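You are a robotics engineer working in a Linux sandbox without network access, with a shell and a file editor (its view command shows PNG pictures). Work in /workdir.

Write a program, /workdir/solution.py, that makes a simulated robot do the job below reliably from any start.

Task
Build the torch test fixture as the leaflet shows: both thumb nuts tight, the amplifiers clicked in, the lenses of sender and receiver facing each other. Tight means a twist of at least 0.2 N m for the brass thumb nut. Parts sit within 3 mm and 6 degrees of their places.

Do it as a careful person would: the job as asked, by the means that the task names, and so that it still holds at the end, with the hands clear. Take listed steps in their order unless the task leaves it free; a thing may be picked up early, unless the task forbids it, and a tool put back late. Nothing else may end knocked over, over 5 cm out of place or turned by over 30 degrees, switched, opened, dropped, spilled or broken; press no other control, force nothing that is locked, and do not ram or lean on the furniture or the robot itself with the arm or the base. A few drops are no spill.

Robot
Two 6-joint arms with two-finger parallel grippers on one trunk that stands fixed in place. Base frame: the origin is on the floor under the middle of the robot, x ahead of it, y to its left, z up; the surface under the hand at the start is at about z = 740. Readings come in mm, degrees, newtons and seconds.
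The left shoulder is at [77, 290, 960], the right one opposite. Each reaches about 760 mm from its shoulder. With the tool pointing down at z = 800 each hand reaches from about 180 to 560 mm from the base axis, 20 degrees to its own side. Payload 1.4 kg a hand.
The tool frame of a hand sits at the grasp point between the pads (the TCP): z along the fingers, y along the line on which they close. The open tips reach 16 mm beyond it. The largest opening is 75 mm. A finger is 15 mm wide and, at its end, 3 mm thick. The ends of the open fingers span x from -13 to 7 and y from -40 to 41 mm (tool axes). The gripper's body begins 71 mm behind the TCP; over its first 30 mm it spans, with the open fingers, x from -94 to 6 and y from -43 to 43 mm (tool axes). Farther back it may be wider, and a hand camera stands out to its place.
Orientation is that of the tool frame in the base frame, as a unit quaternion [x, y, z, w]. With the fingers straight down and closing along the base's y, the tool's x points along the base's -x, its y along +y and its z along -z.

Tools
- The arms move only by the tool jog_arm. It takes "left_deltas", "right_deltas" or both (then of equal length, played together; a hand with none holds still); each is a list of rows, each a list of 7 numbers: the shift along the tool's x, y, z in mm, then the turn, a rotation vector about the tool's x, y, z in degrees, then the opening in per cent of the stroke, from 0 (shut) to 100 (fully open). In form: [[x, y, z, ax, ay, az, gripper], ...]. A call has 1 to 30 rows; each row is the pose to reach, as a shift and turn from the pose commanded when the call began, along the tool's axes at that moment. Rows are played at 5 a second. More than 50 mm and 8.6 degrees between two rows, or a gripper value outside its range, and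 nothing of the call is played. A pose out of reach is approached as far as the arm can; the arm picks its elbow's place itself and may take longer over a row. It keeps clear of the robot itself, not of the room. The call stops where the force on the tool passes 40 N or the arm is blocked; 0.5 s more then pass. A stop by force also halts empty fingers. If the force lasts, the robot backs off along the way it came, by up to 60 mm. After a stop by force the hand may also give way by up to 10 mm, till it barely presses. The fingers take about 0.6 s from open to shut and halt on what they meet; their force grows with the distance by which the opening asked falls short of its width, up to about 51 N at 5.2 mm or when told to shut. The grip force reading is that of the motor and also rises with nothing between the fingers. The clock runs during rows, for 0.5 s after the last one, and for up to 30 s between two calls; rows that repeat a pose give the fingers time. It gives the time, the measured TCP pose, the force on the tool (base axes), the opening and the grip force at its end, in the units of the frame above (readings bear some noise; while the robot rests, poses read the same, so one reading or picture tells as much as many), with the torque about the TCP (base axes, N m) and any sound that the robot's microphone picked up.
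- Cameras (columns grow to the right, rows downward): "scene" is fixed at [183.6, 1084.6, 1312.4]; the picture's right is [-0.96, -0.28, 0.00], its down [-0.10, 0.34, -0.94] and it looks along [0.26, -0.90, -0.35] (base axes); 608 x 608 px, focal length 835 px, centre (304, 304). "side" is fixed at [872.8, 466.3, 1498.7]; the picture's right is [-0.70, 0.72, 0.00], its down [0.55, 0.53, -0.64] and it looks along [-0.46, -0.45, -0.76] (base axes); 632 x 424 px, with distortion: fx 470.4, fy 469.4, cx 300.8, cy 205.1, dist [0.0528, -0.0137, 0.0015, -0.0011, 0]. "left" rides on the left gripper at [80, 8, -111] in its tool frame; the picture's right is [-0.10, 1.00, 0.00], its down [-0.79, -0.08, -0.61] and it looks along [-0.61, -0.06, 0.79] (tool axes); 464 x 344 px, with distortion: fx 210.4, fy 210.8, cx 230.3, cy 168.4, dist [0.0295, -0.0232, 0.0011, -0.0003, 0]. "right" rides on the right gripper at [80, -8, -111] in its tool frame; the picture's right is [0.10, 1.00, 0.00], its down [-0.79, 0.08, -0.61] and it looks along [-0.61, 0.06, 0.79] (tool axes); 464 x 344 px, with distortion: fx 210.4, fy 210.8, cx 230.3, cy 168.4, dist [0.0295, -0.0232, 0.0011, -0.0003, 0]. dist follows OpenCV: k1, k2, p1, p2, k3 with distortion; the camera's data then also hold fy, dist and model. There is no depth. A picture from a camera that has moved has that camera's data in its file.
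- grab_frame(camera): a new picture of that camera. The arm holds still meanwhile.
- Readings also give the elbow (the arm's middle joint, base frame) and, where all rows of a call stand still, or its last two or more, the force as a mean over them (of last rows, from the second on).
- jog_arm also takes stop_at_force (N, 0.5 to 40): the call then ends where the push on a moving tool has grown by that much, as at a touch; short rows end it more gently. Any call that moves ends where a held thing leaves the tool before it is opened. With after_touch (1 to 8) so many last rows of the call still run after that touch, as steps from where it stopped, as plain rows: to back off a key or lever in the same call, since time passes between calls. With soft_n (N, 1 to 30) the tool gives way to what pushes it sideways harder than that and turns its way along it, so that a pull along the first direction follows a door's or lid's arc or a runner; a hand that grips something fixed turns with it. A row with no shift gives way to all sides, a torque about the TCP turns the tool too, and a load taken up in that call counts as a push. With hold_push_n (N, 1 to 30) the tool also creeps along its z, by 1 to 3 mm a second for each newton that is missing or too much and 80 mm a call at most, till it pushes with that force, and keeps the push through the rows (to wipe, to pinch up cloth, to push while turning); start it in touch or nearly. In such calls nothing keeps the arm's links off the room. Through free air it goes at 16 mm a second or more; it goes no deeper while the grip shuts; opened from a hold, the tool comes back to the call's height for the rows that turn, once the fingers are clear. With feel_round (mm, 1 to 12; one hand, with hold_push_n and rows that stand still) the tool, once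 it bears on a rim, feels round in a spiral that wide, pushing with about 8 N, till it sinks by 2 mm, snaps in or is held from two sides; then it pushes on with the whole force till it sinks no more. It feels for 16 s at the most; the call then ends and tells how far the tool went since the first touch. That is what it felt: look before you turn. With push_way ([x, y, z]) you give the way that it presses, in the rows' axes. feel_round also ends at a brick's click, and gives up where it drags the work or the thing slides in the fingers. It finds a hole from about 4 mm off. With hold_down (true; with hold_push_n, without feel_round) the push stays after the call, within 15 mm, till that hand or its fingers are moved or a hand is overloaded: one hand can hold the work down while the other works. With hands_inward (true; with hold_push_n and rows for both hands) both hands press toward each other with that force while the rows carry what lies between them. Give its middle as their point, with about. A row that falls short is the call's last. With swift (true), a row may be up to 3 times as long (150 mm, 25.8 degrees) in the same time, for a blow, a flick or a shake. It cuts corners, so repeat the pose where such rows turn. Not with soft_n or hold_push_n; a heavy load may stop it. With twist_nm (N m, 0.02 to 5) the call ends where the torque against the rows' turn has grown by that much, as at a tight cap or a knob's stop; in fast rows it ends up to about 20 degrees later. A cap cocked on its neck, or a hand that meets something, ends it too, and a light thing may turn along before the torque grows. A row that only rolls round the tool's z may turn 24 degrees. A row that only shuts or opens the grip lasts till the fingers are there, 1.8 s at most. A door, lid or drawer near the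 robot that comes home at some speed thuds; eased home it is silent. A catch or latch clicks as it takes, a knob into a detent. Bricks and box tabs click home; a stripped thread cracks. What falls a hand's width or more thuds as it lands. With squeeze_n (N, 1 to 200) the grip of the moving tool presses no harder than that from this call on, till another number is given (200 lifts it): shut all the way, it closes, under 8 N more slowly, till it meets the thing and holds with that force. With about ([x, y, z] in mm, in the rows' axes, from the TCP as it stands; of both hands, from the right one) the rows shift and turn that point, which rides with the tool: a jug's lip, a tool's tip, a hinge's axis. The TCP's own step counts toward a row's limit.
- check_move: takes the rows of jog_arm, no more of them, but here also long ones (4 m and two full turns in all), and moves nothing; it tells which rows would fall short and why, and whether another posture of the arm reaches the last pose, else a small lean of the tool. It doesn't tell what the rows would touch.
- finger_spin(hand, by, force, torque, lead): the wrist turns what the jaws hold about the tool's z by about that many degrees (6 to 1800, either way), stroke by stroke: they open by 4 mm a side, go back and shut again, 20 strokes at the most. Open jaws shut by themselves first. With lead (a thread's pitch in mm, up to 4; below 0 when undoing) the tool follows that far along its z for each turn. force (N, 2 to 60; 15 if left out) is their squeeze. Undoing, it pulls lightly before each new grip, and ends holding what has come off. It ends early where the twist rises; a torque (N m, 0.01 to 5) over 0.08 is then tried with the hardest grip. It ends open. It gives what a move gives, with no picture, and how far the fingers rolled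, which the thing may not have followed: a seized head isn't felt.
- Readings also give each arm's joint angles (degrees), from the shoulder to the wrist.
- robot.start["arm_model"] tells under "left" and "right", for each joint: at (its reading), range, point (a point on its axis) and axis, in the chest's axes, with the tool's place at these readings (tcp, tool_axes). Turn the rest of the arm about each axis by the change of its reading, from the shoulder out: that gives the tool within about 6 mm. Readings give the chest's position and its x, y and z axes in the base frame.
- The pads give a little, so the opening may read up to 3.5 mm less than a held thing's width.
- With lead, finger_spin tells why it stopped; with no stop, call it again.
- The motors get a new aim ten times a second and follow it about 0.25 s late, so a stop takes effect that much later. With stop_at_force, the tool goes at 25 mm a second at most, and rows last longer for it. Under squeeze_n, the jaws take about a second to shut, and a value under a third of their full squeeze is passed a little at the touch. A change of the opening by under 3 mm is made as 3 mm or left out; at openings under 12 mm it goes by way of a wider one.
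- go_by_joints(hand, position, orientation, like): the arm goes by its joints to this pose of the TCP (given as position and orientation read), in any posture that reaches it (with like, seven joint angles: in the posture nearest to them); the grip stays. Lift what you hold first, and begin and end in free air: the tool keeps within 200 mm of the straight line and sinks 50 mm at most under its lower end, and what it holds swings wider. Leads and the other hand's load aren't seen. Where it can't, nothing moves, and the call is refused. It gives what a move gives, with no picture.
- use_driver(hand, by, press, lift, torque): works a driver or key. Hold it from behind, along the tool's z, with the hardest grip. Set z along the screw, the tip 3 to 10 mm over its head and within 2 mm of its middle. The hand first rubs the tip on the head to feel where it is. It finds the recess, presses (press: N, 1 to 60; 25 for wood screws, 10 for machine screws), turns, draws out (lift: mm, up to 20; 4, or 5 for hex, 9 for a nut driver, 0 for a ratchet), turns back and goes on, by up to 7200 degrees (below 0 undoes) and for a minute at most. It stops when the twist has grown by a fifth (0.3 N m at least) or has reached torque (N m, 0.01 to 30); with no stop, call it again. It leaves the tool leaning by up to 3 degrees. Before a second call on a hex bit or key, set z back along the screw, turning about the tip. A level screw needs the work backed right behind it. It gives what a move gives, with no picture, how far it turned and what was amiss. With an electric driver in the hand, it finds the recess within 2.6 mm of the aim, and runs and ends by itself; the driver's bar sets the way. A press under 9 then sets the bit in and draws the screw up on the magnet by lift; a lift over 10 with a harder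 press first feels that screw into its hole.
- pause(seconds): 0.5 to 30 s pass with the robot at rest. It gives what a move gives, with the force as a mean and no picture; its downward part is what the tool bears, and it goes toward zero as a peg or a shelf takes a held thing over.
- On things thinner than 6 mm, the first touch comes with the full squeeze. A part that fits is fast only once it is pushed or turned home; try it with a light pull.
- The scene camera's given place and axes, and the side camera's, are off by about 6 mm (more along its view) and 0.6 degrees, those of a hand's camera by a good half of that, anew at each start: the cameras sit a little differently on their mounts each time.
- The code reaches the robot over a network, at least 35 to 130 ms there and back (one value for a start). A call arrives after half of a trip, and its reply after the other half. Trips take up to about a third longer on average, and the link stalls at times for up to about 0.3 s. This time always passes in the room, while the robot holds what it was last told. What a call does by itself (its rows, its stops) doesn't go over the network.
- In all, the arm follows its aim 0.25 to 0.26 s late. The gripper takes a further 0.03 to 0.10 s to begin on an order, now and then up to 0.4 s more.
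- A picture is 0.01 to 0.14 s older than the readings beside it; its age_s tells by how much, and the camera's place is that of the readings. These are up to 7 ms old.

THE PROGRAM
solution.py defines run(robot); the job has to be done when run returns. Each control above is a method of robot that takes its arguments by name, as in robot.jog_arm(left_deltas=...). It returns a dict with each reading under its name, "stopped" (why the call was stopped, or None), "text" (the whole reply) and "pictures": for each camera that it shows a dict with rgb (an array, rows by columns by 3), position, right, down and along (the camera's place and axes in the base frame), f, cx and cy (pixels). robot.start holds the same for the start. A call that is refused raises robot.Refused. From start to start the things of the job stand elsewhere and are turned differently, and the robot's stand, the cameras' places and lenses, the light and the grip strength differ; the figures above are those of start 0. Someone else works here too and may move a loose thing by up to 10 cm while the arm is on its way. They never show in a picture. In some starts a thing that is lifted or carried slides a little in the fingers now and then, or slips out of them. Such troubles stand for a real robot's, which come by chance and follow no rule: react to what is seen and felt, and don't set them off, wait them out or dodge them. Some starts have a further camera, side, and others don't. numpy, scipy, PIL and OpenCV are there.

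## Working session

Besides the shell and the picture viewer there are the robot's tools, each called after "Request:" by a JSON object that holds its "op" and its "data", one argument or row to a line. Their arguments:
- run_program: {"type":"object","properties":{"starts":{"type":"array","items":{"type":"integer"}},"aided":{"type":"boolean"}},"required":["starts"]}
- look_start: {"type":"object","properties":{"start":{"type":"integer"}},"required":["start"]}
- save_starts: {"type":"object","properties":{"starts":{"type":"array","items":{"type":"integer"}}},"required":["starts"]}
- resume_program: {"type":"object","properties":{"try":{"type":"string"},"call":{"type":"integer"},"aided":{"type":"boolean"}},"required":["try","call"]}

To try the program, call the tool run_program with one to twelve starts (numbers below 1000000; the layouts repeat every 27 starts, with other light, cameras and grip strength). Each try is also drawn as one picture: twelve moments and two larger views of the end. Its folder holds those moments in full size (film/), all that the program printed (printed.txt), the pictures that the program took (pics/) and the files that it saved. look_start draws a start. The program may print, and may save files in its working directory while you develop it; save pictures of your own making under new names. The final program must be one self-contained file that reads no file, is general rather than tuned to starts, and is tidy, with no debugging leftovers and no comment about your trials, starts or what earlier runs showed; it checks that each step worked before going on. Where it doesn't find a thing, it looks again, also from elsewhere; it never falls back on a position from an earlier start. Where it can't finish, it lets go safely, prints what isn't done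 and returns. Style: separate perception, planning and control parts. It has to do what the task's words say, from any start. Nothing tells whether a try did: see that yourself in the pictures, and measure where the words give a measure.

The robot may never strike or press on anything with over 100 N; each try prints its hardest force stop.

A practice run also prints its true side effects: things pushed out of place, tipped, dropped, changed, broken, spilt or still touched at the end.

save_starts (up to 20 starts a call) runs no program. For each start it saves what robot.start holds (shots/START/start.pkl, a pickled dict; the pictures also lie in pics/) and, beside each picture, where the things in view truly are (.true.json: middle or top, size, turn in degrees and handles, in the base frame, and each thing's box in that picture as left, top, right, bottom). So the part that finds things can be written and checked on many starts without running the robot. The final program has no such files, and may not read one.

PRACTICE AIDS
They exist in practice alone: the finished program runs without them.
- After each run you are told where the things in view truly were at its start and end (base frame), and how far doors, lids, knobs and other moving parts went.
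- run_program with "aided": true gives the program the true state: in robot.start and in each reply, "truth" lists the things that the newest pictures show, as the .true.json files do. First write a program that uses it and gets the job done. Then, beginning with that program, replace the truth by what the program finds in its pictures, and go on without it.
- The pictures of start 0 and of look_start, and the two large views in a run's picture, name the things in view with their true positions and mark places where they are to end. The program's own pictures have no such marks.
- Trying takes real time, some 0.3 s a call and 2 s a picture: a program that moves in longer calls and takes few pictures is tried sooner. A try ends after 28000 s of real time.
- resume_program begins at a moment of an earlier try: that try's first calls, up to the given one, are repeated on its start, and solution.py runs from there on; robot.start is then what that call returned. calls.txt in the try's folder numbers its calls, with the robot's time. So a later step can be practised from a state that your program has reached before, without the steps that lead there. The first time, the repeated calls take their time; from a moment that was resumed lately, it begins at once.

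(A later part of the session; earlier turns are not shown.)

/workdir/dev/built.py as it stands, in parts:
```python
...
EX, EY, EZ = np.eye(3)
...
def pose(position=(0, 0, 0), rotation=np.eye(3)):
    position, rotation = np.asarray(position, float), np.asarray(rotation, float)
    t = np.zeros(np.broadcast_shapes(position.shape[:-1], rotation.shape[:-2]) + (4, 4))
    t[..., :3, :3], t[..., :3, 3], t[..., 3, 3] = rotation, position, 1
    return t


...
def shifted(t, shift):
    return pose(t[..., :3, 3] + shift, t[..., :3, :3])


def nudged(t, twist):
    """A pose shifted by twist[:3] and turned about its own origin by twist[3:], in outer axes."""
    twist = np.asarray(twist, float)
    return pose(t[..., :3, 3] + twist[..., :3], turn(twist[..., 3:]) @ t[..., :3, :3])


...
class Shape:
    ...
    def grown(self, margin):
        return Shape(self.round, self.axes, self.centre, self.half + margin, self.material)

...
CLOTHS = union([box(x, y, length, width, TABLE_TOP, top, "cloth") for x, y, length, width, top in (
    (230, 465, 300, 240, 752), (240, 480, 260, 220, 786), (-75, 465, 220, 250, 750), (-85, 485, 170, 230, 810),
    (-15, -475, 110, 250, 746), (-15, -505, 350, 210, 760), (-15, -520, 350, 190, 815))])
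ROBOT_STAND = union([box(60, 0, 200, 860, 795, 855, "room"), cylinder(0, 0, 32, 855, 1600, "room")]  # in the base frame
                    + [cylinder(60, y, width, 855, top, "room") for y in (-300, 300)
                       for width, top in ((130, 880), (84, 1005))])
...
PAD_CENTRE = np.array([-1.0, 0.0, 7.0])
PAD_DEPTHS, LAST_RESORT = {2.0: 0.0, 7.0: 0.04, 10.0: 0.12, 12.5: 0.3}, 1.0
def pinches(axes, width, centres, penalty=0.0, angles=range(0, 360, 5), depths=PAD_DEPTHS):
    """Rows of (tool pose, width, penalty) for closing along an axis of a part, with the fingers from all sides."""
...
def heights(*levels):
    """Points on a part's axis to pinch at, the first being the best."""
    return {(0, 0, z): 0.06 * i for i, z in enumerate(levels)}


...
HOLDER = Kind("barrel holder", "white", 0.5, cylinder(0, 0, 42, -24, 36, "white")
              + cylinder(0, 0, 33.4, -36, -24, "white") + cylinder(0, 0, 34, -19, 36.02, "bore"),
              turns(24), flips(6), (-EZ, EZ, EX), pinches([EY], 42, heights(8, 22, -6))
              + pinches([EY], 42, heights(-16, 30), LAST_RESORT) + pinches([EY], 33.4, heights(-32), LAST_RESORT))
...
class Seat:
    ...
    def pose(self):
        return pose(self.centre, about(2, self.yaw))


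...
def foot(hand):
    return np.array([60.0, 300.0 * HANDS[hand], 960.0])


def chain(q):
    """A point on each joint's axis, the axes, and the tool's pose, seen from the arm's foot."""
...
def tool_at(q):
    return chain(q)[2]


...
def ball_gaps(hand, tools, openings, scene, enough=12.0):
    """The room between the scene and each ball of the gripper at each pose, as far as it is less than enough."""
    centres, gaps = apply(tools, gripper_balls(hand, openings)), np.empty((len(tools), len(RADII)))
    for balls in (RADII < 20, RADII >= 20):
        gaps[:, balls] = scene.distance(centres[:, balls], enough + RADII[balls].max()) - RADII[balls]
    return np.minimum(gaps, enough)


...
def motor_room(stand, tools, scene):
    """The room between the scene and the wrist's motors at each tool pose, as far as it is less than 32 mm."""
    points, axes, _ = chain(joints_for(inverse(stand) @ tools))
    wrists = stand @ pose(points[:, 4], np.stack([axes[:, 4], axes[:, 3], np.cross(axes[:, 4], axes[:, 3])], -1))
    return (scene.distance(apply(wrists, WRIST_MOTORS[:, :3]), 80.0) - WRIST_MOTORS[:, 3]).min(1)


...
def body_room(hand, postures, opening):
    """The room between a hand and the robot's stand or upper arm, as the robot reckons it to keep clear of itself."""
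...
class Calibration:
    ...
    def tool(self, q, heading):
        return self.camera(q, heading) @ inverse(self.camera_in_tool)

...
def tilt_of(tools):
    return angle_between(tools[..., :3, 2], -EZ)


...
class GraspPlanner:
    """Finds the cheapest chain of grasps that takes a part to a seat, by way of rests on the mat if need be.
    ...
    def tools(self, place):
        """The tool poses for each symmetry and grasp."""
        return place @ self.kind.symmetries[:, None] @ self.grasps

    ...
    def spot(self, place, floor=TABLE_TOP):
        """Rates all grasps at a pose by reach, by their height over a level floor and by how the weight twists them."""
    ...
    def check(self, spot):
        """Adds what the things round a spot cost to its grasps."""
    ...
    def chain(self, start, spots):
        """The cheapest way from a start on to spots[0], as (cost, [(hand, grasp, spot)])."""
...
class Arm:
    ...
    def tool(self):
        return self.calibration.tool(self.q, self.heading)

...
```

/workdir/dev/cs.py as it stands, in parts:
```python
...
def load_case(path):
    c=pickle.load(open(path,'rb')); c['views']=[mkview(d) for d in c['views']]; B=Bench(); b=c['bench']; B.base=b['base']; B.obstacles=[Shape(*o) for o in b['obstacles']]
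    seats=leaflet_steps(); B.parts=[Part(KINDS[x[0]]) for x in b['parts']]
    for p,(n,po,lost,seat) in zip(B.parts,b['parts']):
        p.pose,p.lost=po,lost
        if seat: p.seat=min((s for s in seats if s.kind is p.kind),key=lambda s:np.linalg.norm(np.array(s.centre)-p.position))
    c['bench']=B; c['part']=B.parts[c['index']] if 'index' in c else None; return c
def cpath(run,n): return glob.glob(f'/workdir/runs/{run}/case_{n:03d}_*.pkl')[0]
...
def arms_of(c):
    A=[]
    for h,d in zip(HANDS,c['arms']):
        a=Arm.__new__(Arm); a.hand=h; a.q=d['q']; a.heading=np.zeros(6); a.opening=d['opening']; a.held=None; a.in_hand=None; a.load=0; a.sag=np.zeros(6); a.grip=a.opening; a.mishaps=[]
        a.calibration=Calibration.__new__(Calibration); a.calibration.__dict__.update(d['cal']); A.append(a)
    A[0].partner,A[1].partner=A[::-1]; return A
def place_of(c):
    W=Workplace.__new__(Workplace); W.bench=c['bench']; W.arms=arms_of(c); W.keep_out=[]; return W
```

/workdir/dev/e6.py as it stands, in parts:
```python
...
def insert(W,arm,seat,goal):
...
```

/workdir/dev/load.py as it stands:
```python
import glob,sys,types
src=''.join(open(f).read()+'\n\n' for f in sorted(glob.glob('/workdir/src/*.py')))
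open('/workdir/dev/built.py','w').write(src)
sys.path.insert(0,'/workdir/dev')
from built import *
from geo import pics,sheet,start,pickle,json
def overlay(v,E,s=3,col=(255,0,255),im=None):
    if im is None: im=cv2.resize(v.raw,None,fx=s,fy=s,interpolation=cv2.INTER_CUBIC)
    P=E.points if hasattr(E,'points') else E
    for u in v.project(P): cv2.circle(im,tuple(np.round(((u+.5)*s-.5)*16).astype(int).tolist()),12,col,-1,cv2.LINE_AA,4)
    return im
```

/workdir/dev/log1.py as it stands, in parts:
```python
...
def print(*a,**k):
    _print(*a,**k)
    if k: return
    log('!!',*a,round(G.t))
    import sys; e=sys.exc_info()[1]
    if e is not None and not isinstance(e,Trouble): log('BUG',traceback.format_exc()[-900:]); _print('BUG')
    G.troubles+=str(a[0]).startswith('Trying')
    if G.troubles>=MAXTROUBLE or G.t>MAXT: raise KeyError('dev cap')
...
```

View /workdir/v/t1.png

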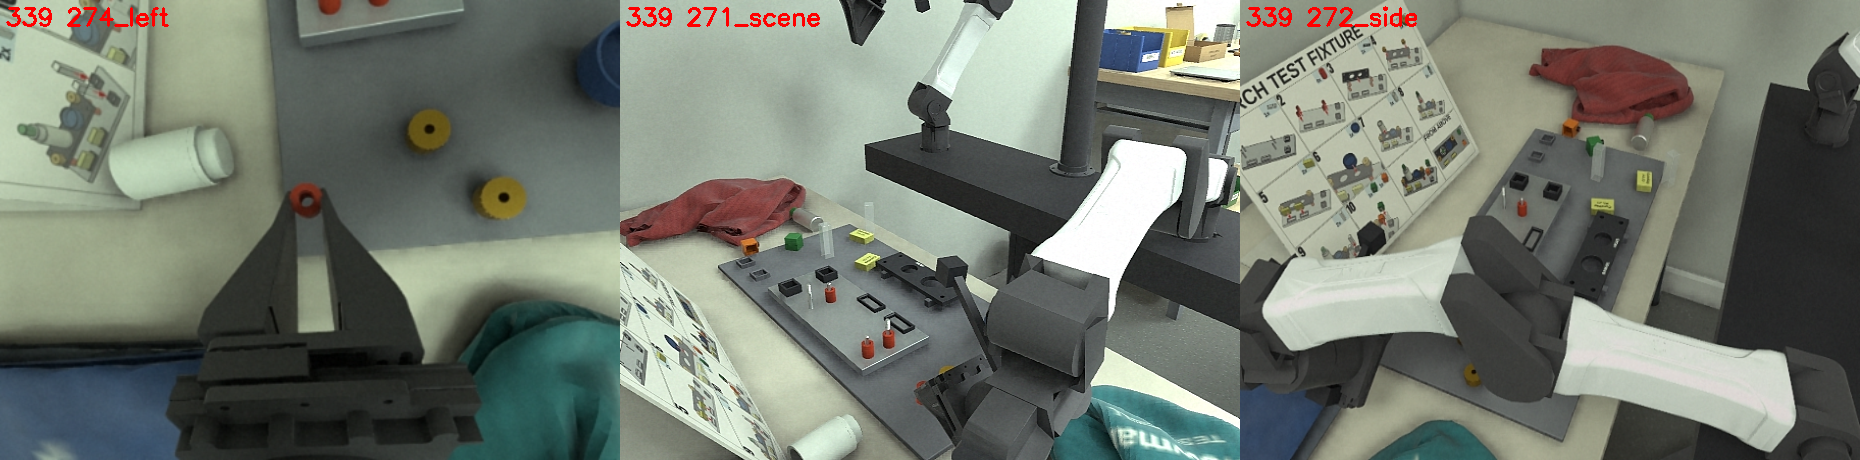

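```bash
cd /workdir/dev && export OMP_NUM_THREADS=1; cat > sd.py <<'E'
from cs import *
out=[]
for f in sorted(glob.glob('/workdir/runs/03[3-8]*/moves.pkl')):
    M=pickle.load(open(f,'rb')); c=load_case(sorted(glob.glob(f[:-9]+'case_*'))[-1]); A={a.hand:a for a in arms_of(c)}
    for i,m in enumerate(M):
        if 'set_down' in m['by'] and m['by'][-1]=='let_go':
            R=[]; j=i-1
            while 'rise' in M[j]['by']: R.insert(0,M[j]); j-=1
            if not R or 'q1' not in R[-1]: continue
            z=lambda q:tool_at(np.array(q,float))[2,3]
            g=np.array(R[0]['goal'],float); a=A[m['hand']]; t=a.calibration.tool(g,0)
            P,_,_=chain(g[None]); w=P[0,4]+foot(a.hand); 
            out.append((z(R[-1]['q1'])-z(R[-1]['goal'])-1.5,f.split('/')[-2][-3:],m['hand'][0],t[:3,3].round(),'tilt',round(float(tilt_of(t))),'body',round(float(body_room(a.hand,g[None],40)[0])),'mot-stand',round(float(motor_room(pose(foot(a.hand)),shifted(tool_at(g[None]),foot(a.hand)),ROBOT_STAND)[0])),'mot-cloth',round(float(motor_room(a.calibration.stand,t[None],CLOTHS)[0])),'balls-cloth',round(float(ball_gaps(a.hand,t[None],np.array([40.]),CLOTHS,32).min())),'q',g.round()))
out.sort(key=lambda o:-o[0])
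for o in out[:30]: print(round(o[0],1),*o[1:])
print('fine ones with small room')
for o in out[30:]:
    if o[7]<20 or o[9]<15 or o[11]<15: print(round(o[0],1),*o[1:])
E
python3 sd.py; cat > hg.py <<'E'
from cs import *
import built
for n in (73,77):
    c=load_case(cpath('038_start336',n)); W=place_of(c); p=c['part']; p.pose=c['result']
    g=pinches([EY],42,heights(-16,-21,-6),LAST_RESORT)
    HOLDER.grasps,HOLDER.widths,HOLDER.penalties=map(np.array,zip(*g))
    for al in (0,3,6,10):
        for skew in (0,-13,-26):
            P=GraspPlanner(W.arms,W.bench,p,True,0.4*abs(skew)); s=P.spot(nudged(p.pose,np.r_[np.zeros(5),skew])); a=np.isfinite(s.costs).sum(); P.things=P.things.grown(-al); P.check(s)
            h,sy,g=np.unravel_index(np.argmin(s.costs),s.costs.shape); t=P.tools(s.pose)[sy,g]
            print(n,'allow',al,'skew',skew,'reach',a,'fit',np.isfinite(s.costs).sum(),'best',round(float(s.costs.min()),2),'z',(P.grasps[g]@pose(PAD_CENTRE))[2,3].round(),'tilt',tilt_of(t).round(),'ytilt',t[2,1].round(2))
E
python3 hg.py
```

```text
24.1 339 l [ 49. 266. 769.] tilt 43 body 32 mot-stand 32 mot-cloth 16 balls-cloth -4 q [ 14.  88.  24.  81.  42. -73.]
18.5 333 l [-114.  231.  772.] tilt 50 body 32 mot-stand 32 mot-cloth 32 balls-cloth 32 q [-27.  53. 106.  42. -46.  59.]
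16.5 326 l [-176.  232.  771.] tilt 48 body 30 mot-stand 32 mot-cloth 32 balls-cloth 32 q [-60.  53. 105.  57. -38.  48.]
15.5 326 l [-176.  232.  772.] tilt 49 body 29 mot-stand 32 mot-cloth 32 balls-cloth 32 q [-61.  53. 105.  58. -39.  48.]
15.3 281 l [-147.  167.  770.] tilt 47 body 32 mot-stand 32 mot-cloth 24 balls-cloth 32 q [ 10.  54. 105.  58.  33. -40.]
14.4 281 l [-148.  168.  772.] tilt 48 body 32 mot-stand 32 mot-cloth 24 balls-cloth 32 q [ 10.  54. 105.  58.  33. -39.]
13.9 333 l [-114.  233.  772.] tilt 48 body 32 mot-stand 32 mot-cloth 32 balls-cloth 32 q [-27.  52. 107.  41. -45.  60.]
13.8 326 l [-176.  234.  772.] tilt 48 body 29 mot-stand 32 mot-cloth 32 balls-cloth 32 q [-60.  52. 106.  57. -38.  49.]
12.0 335 l [-147.  168.  773.] tilt 47 body 32 mot-stand 32 mot-cloth 24 balls-cloth 32 q [  9.  54. 105.  58.  33. -40.]
11.7 281 l [-146.  168.  773.] tilt 47 body 32 mot-stand 32 mot-cloth 23 balls-cloth 32 q [ 10.  54. 105.  58.  33. -39.]
11.2 335 l [-147.  168.  773.] tilt 47 body 32 mot-stand 32 mot-cloth 24 balls-cloth 32 q [ 10.  53. 105.  58.  33. -40.]
11.0 281 l [-147.  167.  774.] tilt 48 body 32 mot-stand 32 mot-cloth 24 balls-cloth 32 q [ 10.  54. 105.  59.  33. -40.]
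10.5 341 r [-154. -168.  773.] tilt 48 body 32 mot-stand 32 mot-cloth 32 balls-cloth 32 q [ -7.  62.  84.  63. -40.  53.]
10.1 335 l [-148.  168.  773.] tilt 47 body 32 mot-stand 32 mot-cloth 24 balls-cloth 32 q [  9.  53. 105.  58.  32. -40.]
9.6 281 l [-147.  167.  774.] tilt 48 body 32 mot-stand 32 mot-cloth 23 balls-cloth 32 q [ 10.  54. 104.  59.  33. -39.]
9.3 335 l [-146.  168.  773.] tilt 47 body 32 mot-stand 32 mot-cloth 23 balls-cloth 32 q [ 10.  53. 105.  58.  33. -40.]
8.9 339 l [ 47. 266. 767.] tilt 42 body 32 mot-stand 32 mot-cloth 18 balls-cloth -3 q [ 14.  88.  24.  82.  41. -73.]
7.2 268 r [-147.  156.  771.] tilt 38 body 32 mot-stand 32 mot-cloth 32 balls-cloth 32 q [ 42.  57.  87.  30. -38. 103.]
7.1 272 r [-114.    2.  775.] tilt 33 body 32 mot-stand 32 mot-cloth 32 balls-cloth 32 q [ 56.  53.  90.  56.  28. -66.]
6.9 344 l [-153.  169.  773.] tilt 45 body 32 mot-stand 32 mot-cloth 15 balls-cloth 32 q [ 31.  34. 148.   4.  42. -90.]
6.8 350 r [-133. -233.  779.] tilt 10 body 32 mot-stand 32 mot-cloth 32 balls-cloth 32 q [15. 47. 84. 46. 11. 79.]
6.7 281 l [-144.  168.  775.] tilt 47 body 32 mot-stand 32 mot-cloth 23 balls-cloth 32 q [ 10.  53. 105.  58.  33. -40.]
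6.3 269 l [-164.  188.  762.] tilt 35 body 32 mot-stand 32 mot-cloth 22 balls-cloth 32 q [ 11.  54.  92.  45.  33. -59.]
6.3 327 l [-109.  130.  772.] tilt 46 body 32 mot-stand 32 mot-cloth 32 balls-cloth 32 q [ -9.  50. 108.  24.  47. -93.]
6.1 279 l [-152.  168.  770.] tilt 45 body 32 mot-stand 32 mot-cloth 12 balls-cloth 31 q [ 16.  41. 130.  16.  45. -87.]
5.2 294 r [-133. -134.  766.] tilt 9 body 32 mot-stand 32 mot-cloth 32 balls-cloth 32 q [ 43.  26. 125.  31.   7. 103.]
4.2 279 l [-112.  231.  773.] tilt 45 body 32 mot-stand 32 mot-cloth 32 balls-cloth 32 q [-26.  49. 110.  36. -43.  62.]
3.3 255 l [-174.  122.  778.] tilt 45 body 32 mot-stand 32 mot-cloth 32 balls-cloth 32 q [-34.  38. 108.  43. -44. -93.]
3.2 273 l [-107.  129.  773.] tilt 44 body 32 mot-stand 32 mot-cloth 32 balls-cloth 32 q [-10.  48. 109.  22.  46. -94.]
3.2 268 l [-144.  167.  775.] tilt 46 body 32 mot-stand 32 mot-cloth 32 balls-cloth 32 q [-13.  57.  94.  61.  34. -43.]
fine ones with small room
3.0 256 r [ -75. -270.  773.] tilt 48 body 32 mot-stand 32 mot-cloth 3 balls-cloth 0 q [-21.  50. 108.  13. -44. 102.]
2.1 292 r [-159.  -10.  773.] tilt 47 body 15 mot-stand 32 mot-cloth 32 balls-cloth 32 q [ 55.  26. 141. -31.  12.  12.]
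0.6 264 r [-159. -117.  770.] tilt 45 body 10 mot-stand 31 mot-cloth 32 balls-cloth 32 q [ 67.  49. 107.  20.  46. -94.]
0.4 247 l [-176.  246.  773.] tilt 43 body 30 mot-stand 32 mot-cloth 4 balls-cloth 4 q [ 54.  38. 135.  28.  39. -58.]
73 allow 0 skew 0 reach 146 fit 0 best inf z -21.0 tilt 90.0 ytilt 0.0
73 allow 0 skew -13 reach 128 fit 0 best inf z -21.0 tilt 90.0 ytilt 0.0
73 allow 0 skew -26 reach 91 fit 4 best 1.74 z -25.0 tilt 50.0 ytilt 0.0
73 allow 3 skew 0 reach 146 fit 0 best inf z -21.0 tilt 90.0 ytilt 0.0
73 allow 3 skew -13 reach 128 fit 0 best inf z -21.0 tilt 90.0 ytilt 0.0
73 allow 3 skew -26 reach 91 fit 11 best 1.49 z -23.0 tilt 50.0 ytilt 0.0
73 allow 6 skew 0 reach 146 fit 6 best 1.74 z -25.0 tilt 47.0 ytilt -0.26
73 allow 6 skew -13 reach 128 fit 0 best inf z -21.0 tilt 90.0 ytilt 0.0
73 allow 6 skew -26 reach 91 fit 21 best 1.39 z -23.0 tilt 50.0 ytilt 0.0
73 allow 10 skew 0 reach 146 fit 26 best 1.46 z -25.0 tilt 47.0 ytilt -0.26
73 allow 10 skew -13 reach 128 fit 0 best inf z -21.0 tilt 90.0 ytilt 0.0
73 allow 10 skew -26 reach 91 fit 36 best 1.36 z -23.0 tilt 50.0 ytilt 0.0
77 allow 0 skew 0 reach 105 fit 0 best inf z -21.0 tilt 90.0 ytilt 0.0
77 allow 0 skew -13 reach 95 fit 0 best inf z -21.0 tilt 90.0 ytilt 0.0
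77 allow 0 skew -26 reach 64 fit 0 best inf z -21.0 tilt 90.0 ytilt 0.0
77 allow 3 skew 0 reach 105 fit 0 best inf z -21.0 tilt 90.0 ytilt 0.0
77 allow 3 skew -13 reach 95 fit 0 best inf z -21.0 tilt 90.0 ytilt 0.0
77 allow 3 skew -26 reach 64 fit 0 best inf z -21.0 tilt 90.0 ytilt 0.0
77 allow 6 skew 0 reach 105 fit 0 best inf z -21.0 tilt 90.0 ytilt 0.0
77 allow 6 skew -13 reach 95 fit 0 best inf z -21.0 tilt 90.0 ytilt 0.0
77 allow 6 skew -26 reach 64 fit 0 best inf z -21.0 tilt 90.0 ytilt 0.0
77 allow 10 skew 0 reach 105 fit 0 best inf z -21.0 tilt 90.0 ytilt 0.0
77 allow 10 skew -13 reach 95 fit 0 best inf z -21.0 tilt 90.0 ytilt 0.0
77 allow 10 skew -26 reach 64 fit 1 best 2.55 z -25.0 tilt 52.0 ytilt -0.26
```

```bash
cd /workdir && ls && ls src dev bak && wc -l src/*.py && cat src/j_skills.py
```

```text
__pycache__
bak
dev
pics
runs
shots
solution.py
src
start0
tab.py
v
bak:
solution_020.py
solution_2200.py
solution_2315.py
src_0615
src_0640
src_0715
src_0930
src_1030
src_1445
src_1605
src_1750
src_1815
src_2040
src_2200
src_2315

dev:
V.pkl
V1.pkl
V11.pkl
V12.pkl
V19.pkl
V2.pkl
V6.pkl
V7.pkl
a1.py
a2.py
a3.py
a4.py
a5.py
a6.py
b1.py
b2.py
b3.py
b4.py
b5.py
b6.py
b7.py
b8.py
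ba.py
ba2.py
bel.pkl
bel.py
body.pkl
bodyfit.pkl
built.py
cal1.py
cfg.py
cfg0.py
cfgn.py
cm.pkl
cm1.py
cm2.py
cm3.py
cm4.pkl
cm4.py
cm5.py
cm6.py
crops.py
cs.py
d4.py
det.out
det.py
det_0.pkl
det_1.pkl
det_10.pkl
det_11.pkl
det_12.pkl
det_13.pkl
det_14.pkl
det_15.pkl
det_16.pkl
det_17.pkl
det_18.pkl
det_19.pkl
det_2.pkl
det_20.pkl
det_21.pkl
det_22.pkl
det_23.pkl
det_24.pkl
det_25.pkl
det_26.pkl
det_3.pkl
det_4.pkl
det_5.pkl
det_6.pkl
det_7.pkl
det_8.pkl
det_9.pkl
det_old.out
dv.py
e1.py
e2.py
e3.py
e30.py
e31.py
e32.py
e33.py
e4.py
e40.py
e41.py
e42.py
e43.py
e44.py
e5.py
e6.py
e7.py
ed.py
endsheet.py
ev_held.py
ev_loc.py
fit1.py
fit2.py
geo.py
h0.py
hg.py
l1.py
l2.py
l3.py
lf_020_start81.pkl
lf_020_start82.pkl
lf_020_start83.pkl
lf_020_start84.pkl
lf_020_start85.pkl
lf_020_start86.pkl
lf_020_start87.pkl
lf_020_start88.pkl
lf_020_start89.pkl
lf_020_start90.pkl
lf_020_start91.pkl
lf_020_start92.pkl
lf_025_start120.pkl
lf_025_start121.pkl
lf_025_start122.pkl
lf_025_start123.pkl
lf_025_start124.pkl
lf_025_start125.pkl
lf_025_start126.pkl
lf_025_start127.pkl
lf_026_start128.pkl
lf_026_start129.pkl
lf_026_start130.pkl
lf_026_start131.pkl
lf_026_start132.pkl
lf_026_start133.pkl
lf_026_start134.pkl
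lg.sh
lk.py
lm.pkl
lm.py
load.py
log1.py
m1.py
m2.py
m3.py
m4.py
m5.py
mk.sh
mock.py
models.py
mon.sh
p1.py
p5.py
pk.py
plot.py
pstat.py
rb.pkl
rb.py
rb2.pkl
rb2.py
rb3.pkl
rb4.py
rb5.py
s10.pkl
s10.py
s11.py
s9.pkl
s9.py
sd.py
stk.py
sv.py
t1.py
t10.py
t11.py
t12.py
t5.py
t6.py
t7.py
t8.py
t9.py
vj.out
vj.py
vj_old.out
w1.py
w2.py
w3.py
w4.py
w5.py
w6.py
x1.py
x2.py
xbody.py
xlib.py

src:
0_head.py
a_geometry.py
b_things.py
c_arm.py
d_vision.py
e_find.py
f_eyes.py
g_plan.py
h_control.py
i_workplace.py
j_skills.py
k_job.py
    11 src/0_head.py
   241 src/a_geometry.py
   181 src/b_things.py
   234 src/c_arm.py
   290 src/d_vision.py
   332 src/e_find.py
   254 src/f_eyes.py
   352 src/g_plan.py
   223 src/h_control.py
   180 src/i_workplace.py
   319 src/j_skills.py
   119 src/k_job.py
  2736 total
# ----------------------------------------------------------------------------
# Control: picking, placing, fitting and fastening
# ----------------------------------------------------------------------------
PECKS = ([(0.0, 0.0)] * 2 + [1.7 * about(2, angle)[:2, 0] for angle in (0, 180, 90, 270)]
         + [3.0 * about(2, angle)[:2, 0] for angle in (45, 225, 135, 315)])
SEAT_PLAY = 0.7
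THREAD_LENGTH, THREAD_PITCH = 6.0, 1.0
Stroke = collections.namedtuple("Stroke", "squeeze sweep pace twist")  # N, degrees at most, degrees a row, N m
RUNNING, SEATING = Stroke(22, 360, 7, None), Stroke(40, 360, 7, 0.27)
PROVING, FINAL = Stroke(FULL_SQUEEZE, 50, 3, 0.27), Stroke(FULL_SQUEEZE, 34, 2, 0.45)
TIGHTENING = (SEATING, PROVING, FINAL)


def is_near(kind, a, b, shift, angle):
    offset, turned = kind.offset(a, b)
    return np.linalg.norm(offset) < shift and turned < angle


def pinched(tool, planned, place):
    """How a part sits in the hand once the pads have centred and squared it; planned is the tool pose aimed at."""
    aimed, in_hand = inverse(tool) @ planned @ pose(PAD_CENTRE), inverse(tool) @ place
    return pose(aimed[:3, 3] * (1, 0, 1), swing(aimed[:3, 1], EY)) @ pose(-aimed[:3, 3]) @ in_hand


class Hands:
    """The things that a hand does to a part. Each checks its outcome and raises Trouble if that is amiss."""

    def __init__(self, workplace):
        self.place, self.bench, self.eyes, self.arms = workplace, workplace.bench, workplace.eyes, workplace.arms

    def hover_over(self, part, seat):
        """Brings a hand over a part, ready for the grasp that suits the part as it is seen from there."""
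        confirmed = False
        for _ in range(4):
            if part.lead < CLEAR_LEAD:
                self.place.study(part, 3)
            pick, planned = plan_pick(self.arms, self.bench, part, seat), part.pose
            if pick is None:
                self.place.confirm(part)
                raise Trouble(f"no hand can get hold of the {part.kind.name}")
            arm, opening = pick.arm, pick.opening
            self.place.travel(arm, plan_hover(arm, pick.tool, self.place.scene(arm), opening), opening)
            views = self.eyes.look_round(arm)
            sighting = self.eyes.sight(part, [views[0].taken_as_exact()] + views[1:])
            if sighting and sighting.belief > part.bar and not self.bench.hides(part, views[0].eye):
                part.accept(sighting)
                part.lead = max(part.lead, CLEAR_LEAD * (len(part.views) > 5))
            elif not confirmed:
                confirmed = self.place.confirm(part)
                if not confirmed:
                    raise Trouble(f"the {part.kind.name} is not where it was")
                continue
            if is_near(part.kind, planned, part.pose, 5, 9):
                tools = part.pose @ part.kind.symmetries @ inverse(planned) @ pick.tool
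                return replace(pick, tool=min(tools, key=lambda t: np.linalg.norm(twist_between(t, pick.tool))))
        raise Trouble(f"the {part.kind.name} looks different each time")

    @staticmethod
    def close_in(arm, tool):
        """Takes the open fingers from above a tool pose down to it."""
        out = way_out(tool)
        height = (arm.tool[2, 3] - tool[2, 3]) / out[2]
        if height > 36:
            arm.reach(shifted(tool, 28 * out), PAD_CENTRE, 12)
        arm.trim(shifted(tool, (arm.tool[2, 3] - tool[2, 3]) / out[2] * out), PAD_CENTRE, tolerance=2.0, tries=2)
        for _ in range(3):
            arm.reach(tool, PAD_CENTRE)
            error = arm.error(tool, PAD_CENTRE)[:3] @ tool[:3, :3]
            if np.all(np.abs(error) < (2.0, 3.0, 1.8)):
                break
        arm.relax()
        if np.any(np.abs(error) > (5, 6.5, 5)):
            arm.mishaps.append(arm.posture_for(tool))
            raise Trouble("the fingers do not get down to the part")

    def pick(self, part, seat):
        """Takes up a part, and returns the arm that holds it."""
        part.misses += 1
        pick = self.hover_over(part, seat)
        arm = pick.arm
        self.close_in(arm, pick.tool)
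        tool = arm.tool
        arm.set_grip(0)
        part.views, part.seat, part.fastened = [], None, False
        if not pick.width - 4 < arm.opening < pick.width + 2.5:
            part.lead = 0
            arm.mishaps.append(arm.q)
            raise Trouble(f"the fingers did not close on the {part.kind.name} as they should")
        squared = nudged(part.pose, np.r_[np.zeros(5), pick.skew])
        arm.held, arm.in_hand, arm.load = part, pinched(tool, pick.tool, squared), part.kind.weight
        self.place.withdraw(arm)
        self.check_hold(arm, [self.eyes.look(arm.hand)])
        part.misses = 0
        return arm

    def check_hold(self, arm, views):
        if arm.opening < 5:
            raise Trouble(f"the {arm.held.kind.name} has slipped out of the hand")
        in_hand = self.eyes.sight_held(arm, views)
        if in_hand is not None:
            arm.in_hand, arm.held.pose = in_hand, arm.tool @ in_hand

    def carry(self, arm, home, height):
        """Takes the held part to above a pose and looks; False if it has shifted so far that it needs a new plan."""
        in_hand, base = arm.in_hand, self.bench.base
        tool = shifted(home, height * EZ) @ inverse(in_hand)
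        self.place.travel(arm, plan_hover(arm, tool, self.place.scene(arm), least=12))
        self.check_hold(arm, self.eyes.look_round(arm))
        return is_near(arm.held.kind, in_hand, arm.in_hand, 4, 6) and is_near(PLATE, base, self.bench.base, 4, 2)

    def deliver(self, arm, seat):
        """Takes the held part to its seat, or to a rest on the mat from which it can be taken up better."""
        for _ in range(4):
            plan, goal = plan_place(self.arms, self.bench, arm, seat), self.bench.goal(seat)
            if plan is None:
                break
            home, is_seat = plan
            if self.carry(arm, home, seat.travel if is_seat else 0):
                return self.fit(arm, seat, inverse(goal) @ home) if is_seat else self.set_down(arm, home)
        self.put_aside(arm)

    def put_aside(self, arm):
        home = plan_rest(self.bench, arm)
        if home is None:
            raise Trouble(f"there is no room to put the {arm.held.kind.name} down")
        self.carry(arm, home, 0)
        self.set_down(arm, home)

    def set_down(self, arm, home):
        part, point = arm.held, arm.in_hand[:3, 3]
        tool = home @ inverse(arm.in_hand)
        self.stand_off(arm, tool, point)
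        for _ in range(3):
            arm.rise(arm.error(tool, point)[2] - 1.5, point, 2)
            if arm.error(tool, point)[2] > -0.8:
                break
        self.release(arm, pose(np.r_[part.position[:2], home[2, 3]], home[:3, :3]))
        sighting = self.eyes.sight(part, self.eyes.look_round(arm))
        if sighting and sighting.belief > FAIR_BELIEF:
            part.accept(sighting)
        elif not self.place.confirm(part):
            raise Trouble(f"the {part.kind.name} did not stay where it was put down")

    def release(self, arm, place):
        """Opens the fingers as far as there is room, leaving the part at a pose, and withdraws."""
        part, openings = arm.held, np.minimum(arm.opening + np.array([14.0, 11, 8.5, 6.5]), FULL_OPENING)
        gaps = ball_gaps(arm.hand, np.array([arm.tool] * 4), openings, self.bench.shape(part))[:, FINGERS].min(1)
        arm.let_go(openings[np.argmax(gaps > min(gaps.max() - 0.5, 1.5))])
        part.pose = place
        self.place.withdraw(arm)

    def fit(self, arm, seat, symmetry):
        """Works the held part into its seat, lets go, and checks that it sits there."""
        part = arm.held
        for count, offset in enumerate(PECKS):
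            if count and count % 2 == 0:
                self.place.withdraw(arm)
                views = self.eyes.look_round(arm)
                self.check_hold(arm, views)
                if not self.is_host_in_place(seat, views):
                    break
            home = self.bench.goal(seat) @ symmetry
            mouth = apply(arm.in_hand @ inverse(home), home[:3, 3] + part.kind.bottom * EZ)
            entry = shifted(home @ inverse(arm.in_hand), (*offset, seat.travel))
            if self.peck(arm, seat, entry, mouth) and self.sink(arm, seat, entry, mouth):
                self.release(arm, shifted(home, THREAD_LENGTH * (part.kind is NUT) * EZ))
                return self.check_seat(part, seat, self.eyes.look_round(arm))
            arm.relax()
            arm.glide(arm.line((arm.error(entry, mouth)[2] + 5) * EZ, mouth, 99)[-1:], 6)
        part.lead = 0
        arm.mishaps.append(arm.q)
        self.place.withdraw(arm)
        self.put_aside(arm)
        raise Trouble(f"the {part.kind.name} does not go in")

    def is_host_in_place(self, seat, views):
        host = self.bench.occupant(seat.host)
        if host is None or host.kind is PLATE:
            return True
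        sighting = self.eyes.sight(host, views)
        is_seen = bool(sighting) and sighting.belief > LEAST_BELIEF - 0.2
        return is_seen and is_near(host.kind, host.pose, sighting.fit.pose, 6, 8)

    @staticmethod
    def stand_off(arm, tool, point):
        """Brings the hand to where the shoulder alone can lower it to a tool pose; returns the slope of that way."""
        slope = arm.calibration.jacobian(arm.q, apply(tool, point))[:3, 1]
        slope /= slope[2]
        above = shifted(tool, (STAND_OFF + tilt_of(tool) / 9 + arm.load) * slope)
        for _ in range(3):
            arm.reach(above, point, 6)
            error = arm.error(above, point)
            if abs(error[2]) < 2.2 and np.linalg.norm(error[:2]) < 5:
                break
        return slope

    def peck(self, arm, seat, entry, mouth):
        """Sets a part's mouth on its seat's and rubs it round there; whether it has sunk in."""
        slope = self.stand_off(arm, entry, mouth)
        arm.trim(shifted(entry, -arm.error(entry, mouth)[2] * slope), mouth, span=75 * (arm.held.kind is PLATE))
        error = arm.error(entry, mouth)
        if np.linalg.norm((error[:3] - error[2] * slope)) > 2.5:
            return False
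        arm.rise(error[2] - 2, mouth, 2)
        for force in (2.5, 4.5):
            arm.work_down(np.tile(arm.q, (12, 1)), force, mouth, np.linspace(1.5, 3.5, 12))
            error = arm.error(entry, mouth)
            if not 0.7 < error[2] <= 2.2:
                break
        return error[2] > 2.2 and np.linalg.norm(error[:2]) < seat.stray

    @staticmethod
    def sink(arm, seat, entry, mouth):
        """Eases a part that has entered its seat down to the bottom; whether it has got far enough to be let go."""
        travel = seat.travel - THREAD_LENGTH * (seat.kind is NUT)
        for force in (3, 4, 6, 8):
            depth = arm.error(entry, mouth)[2]
            way = arm.line(-max(travel - depth, 0.5) * EZ, mouth, 2.5)
            arm.work_down(np.r_[way, np.tile(way[-1], (5, 1))], force, mouth, 1.8)
            gained, depth = arm.error(entry, mouth)[2] - depth, arm.error(entry, mouth)[2]
            if depth > travel - 1.5 or gained < 0.5 and force > 3:
                break
        if depth < min(travel - 2.5, max(0.5 * travel, 6)) or np.linalg.norm(arm.error(entry, mouth)[:2]) > seat.stray:
            return False
        if seat.kind is AMPLIFIER:
            return Hands.click_in(arm, mouth)
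        return seat.kind is not NUT or depth < travel + 4  # a nut that meets no thread is upside down

    @staticmethod
    def click_in(arm, mouth):
        """Lets an amplifier find its feet in its slot, grips it anew and presses until it is heard to click."""
        arm.relax()
        arm.heard = ""
        arm.set_grip(arm.opening + 8)
        arm.set_grip(0)
        for force in (9, 13, 17, 21, 25):
            arm.work_down(np.tile(arm.q, (6, 1)), force, mouth, 1.0)
            arm.held.fastened = "snap" in arm.heard or "click" in arm.heard
            if arm.held.fastened:
                break
        return arm.held.fastened

    def check_seat(self, part, seat, views):
        """Gives a part its seat if it is seen there, from a second side if need be."""
        def is_seated():
            shift, angle = part.kind.offset(self.bench.goal(seat), part.pose)
            height = THREAD_LENGTH * (part.kind is NUT and not part.fastened)
            return np.linalg.norm(shift[:2]) < 3.5 and -3.5 < shift[2] < height + 2.8 and angle < 5.5

        part.seat, part.views, expected = seat, [], part.pose
        sighting = self.eyes.sight(part, views)
        if sighting and sighting.belief > LEAST_BELIEF:
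            part.accept(sighting)
        if not (sighting and sighting.belief > LEAST_BELIEF and is_seated()):
            part.pose = expected
            if not self.place.study(part, 3):
                part.lose()
            if part.lost or not is_seated():
                part.seat, part.fastened = None, False
                raise Trouble(f"the {part.kind.name} does not sit in its place")
        goal = self.bench.goal(seat)[:3, 3]
        play = np.clip(0.6 * (part.position - goal)[:2], -SEAT_PLAY, SEAT_PLAY)
        part.pose, part.views = pose(np.r_[goal[:2] + play, expected[2, 3]], expected[:3, :3]), []

    def tighten(self, nut):
        """Runs a nut down its stud in strokes, until it has twice in a row resisted, and then pulls it up firmly.

        The twist that ends a stroke includes the wrist's own friction, so it is well above that asked for."""
        seat, turned, stalls = nut.seat, 0.0, 0
        while not nut.fastened:
            if turned > 360 * (THREAD_LENGTH / THREAD_PITCH + 4):
                raise Trouble("the thumb nut does not come tight")
            stroke, position = plan_stroke(self.arms, self.bench, nut), nut.position
            if stroke is None:
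                raise Trouble("no hand can turn the thumb nut")
            arm, grasp, sweep = stroke
            opening, angle = NUT.widths[0] + FINGER_ROOM, 0.0
            self.place.travel(arm, plan_hover(arm, shifted(grasp, position), self.place.scene(arm), opening), opening)
            self.eyes.look_round(arm)
            self.close_in(arm, shifted(grasp, nut.position))
            for count in range(int(np.ceil(1250 / sweep))):
                if count:
                    self.swing_back(arm, shifted(grasp, nut.position), nut.position, angle)
                thread_left = nut.position[2] - self.bench.goal(seat)[2, 3]
                manner = TIGHTENING[stalls] if stalls or thread_left < THREAD_PITCH * (0.6 + sweep / 360) else RUNNING
                angle, resists = self.stroke(arm, nut, sweep, manner)
                nut.pose = shifted(nut.pose, -min(THREAD_PITCH * angle / 360, thread_left) * EZ)
                nut.fastened, turned, stalls = manner is FINAL, turned + angle, (stalls + 1) * resists
                if nut.fastened:
                    break
            self.place.withdraw(arm)
            self.check_seat(nut, seat, self.eyes.look_round(arm))

    @staticmethod
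    def stroke(arm, nut, sweep, manner):
        """Grips a nut and turns it once; returns the angle, and whether the nut stopped the hand."""
        opening, sweep = arm.grip, min(sweep, manner.sweep)
        arm.set_grip(0, manner.squeeze)
        if not NUT.widths[0] - 4 < arm.opening < NUT.widths[0] + 2.5:
            raise Trouble("the fingers did not close on the thumb nut as they should")
        start, resists = arm.tool, False
        try:
            arm.follow(arm.circle(start, nut.position, -sweep * easing(sweep / manner.pace)),
                       extra=arm.bearing(arm.q, 0.8, PAD_CENTRE), **{"twist_nm": manner.twist} if manner.twist else {})
        except Stopped as stop:
            resists = manner is not RUNNING and ("torque" in str(stop) or "left the tool" in str(stop))
            if not resists:
                raise
        angle = (30 - twist_between(start, arm.tool)[5]) % 360 - 30
        arm.let_go(opening)
        return angle, resists

    @staticmethod
    def swing_back(arm, tool, centre, angle):
        """Takes the open fingers back round a nut, by an angle, to the tool pose at which a stroke begins."""
        arm.follow(arm.circle(tool, centre, angle * (easing(abs(angle) / 7.5) - 1)))
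        for _ in range(2):
            if np.any(np.abs(arm.error(tool, PAD_CENTRE)[:3] @ tool[:3, :3]) > (2.5, 3.0, 2.5)):
                arm.reach(tool, PAD_CENTRE)
```

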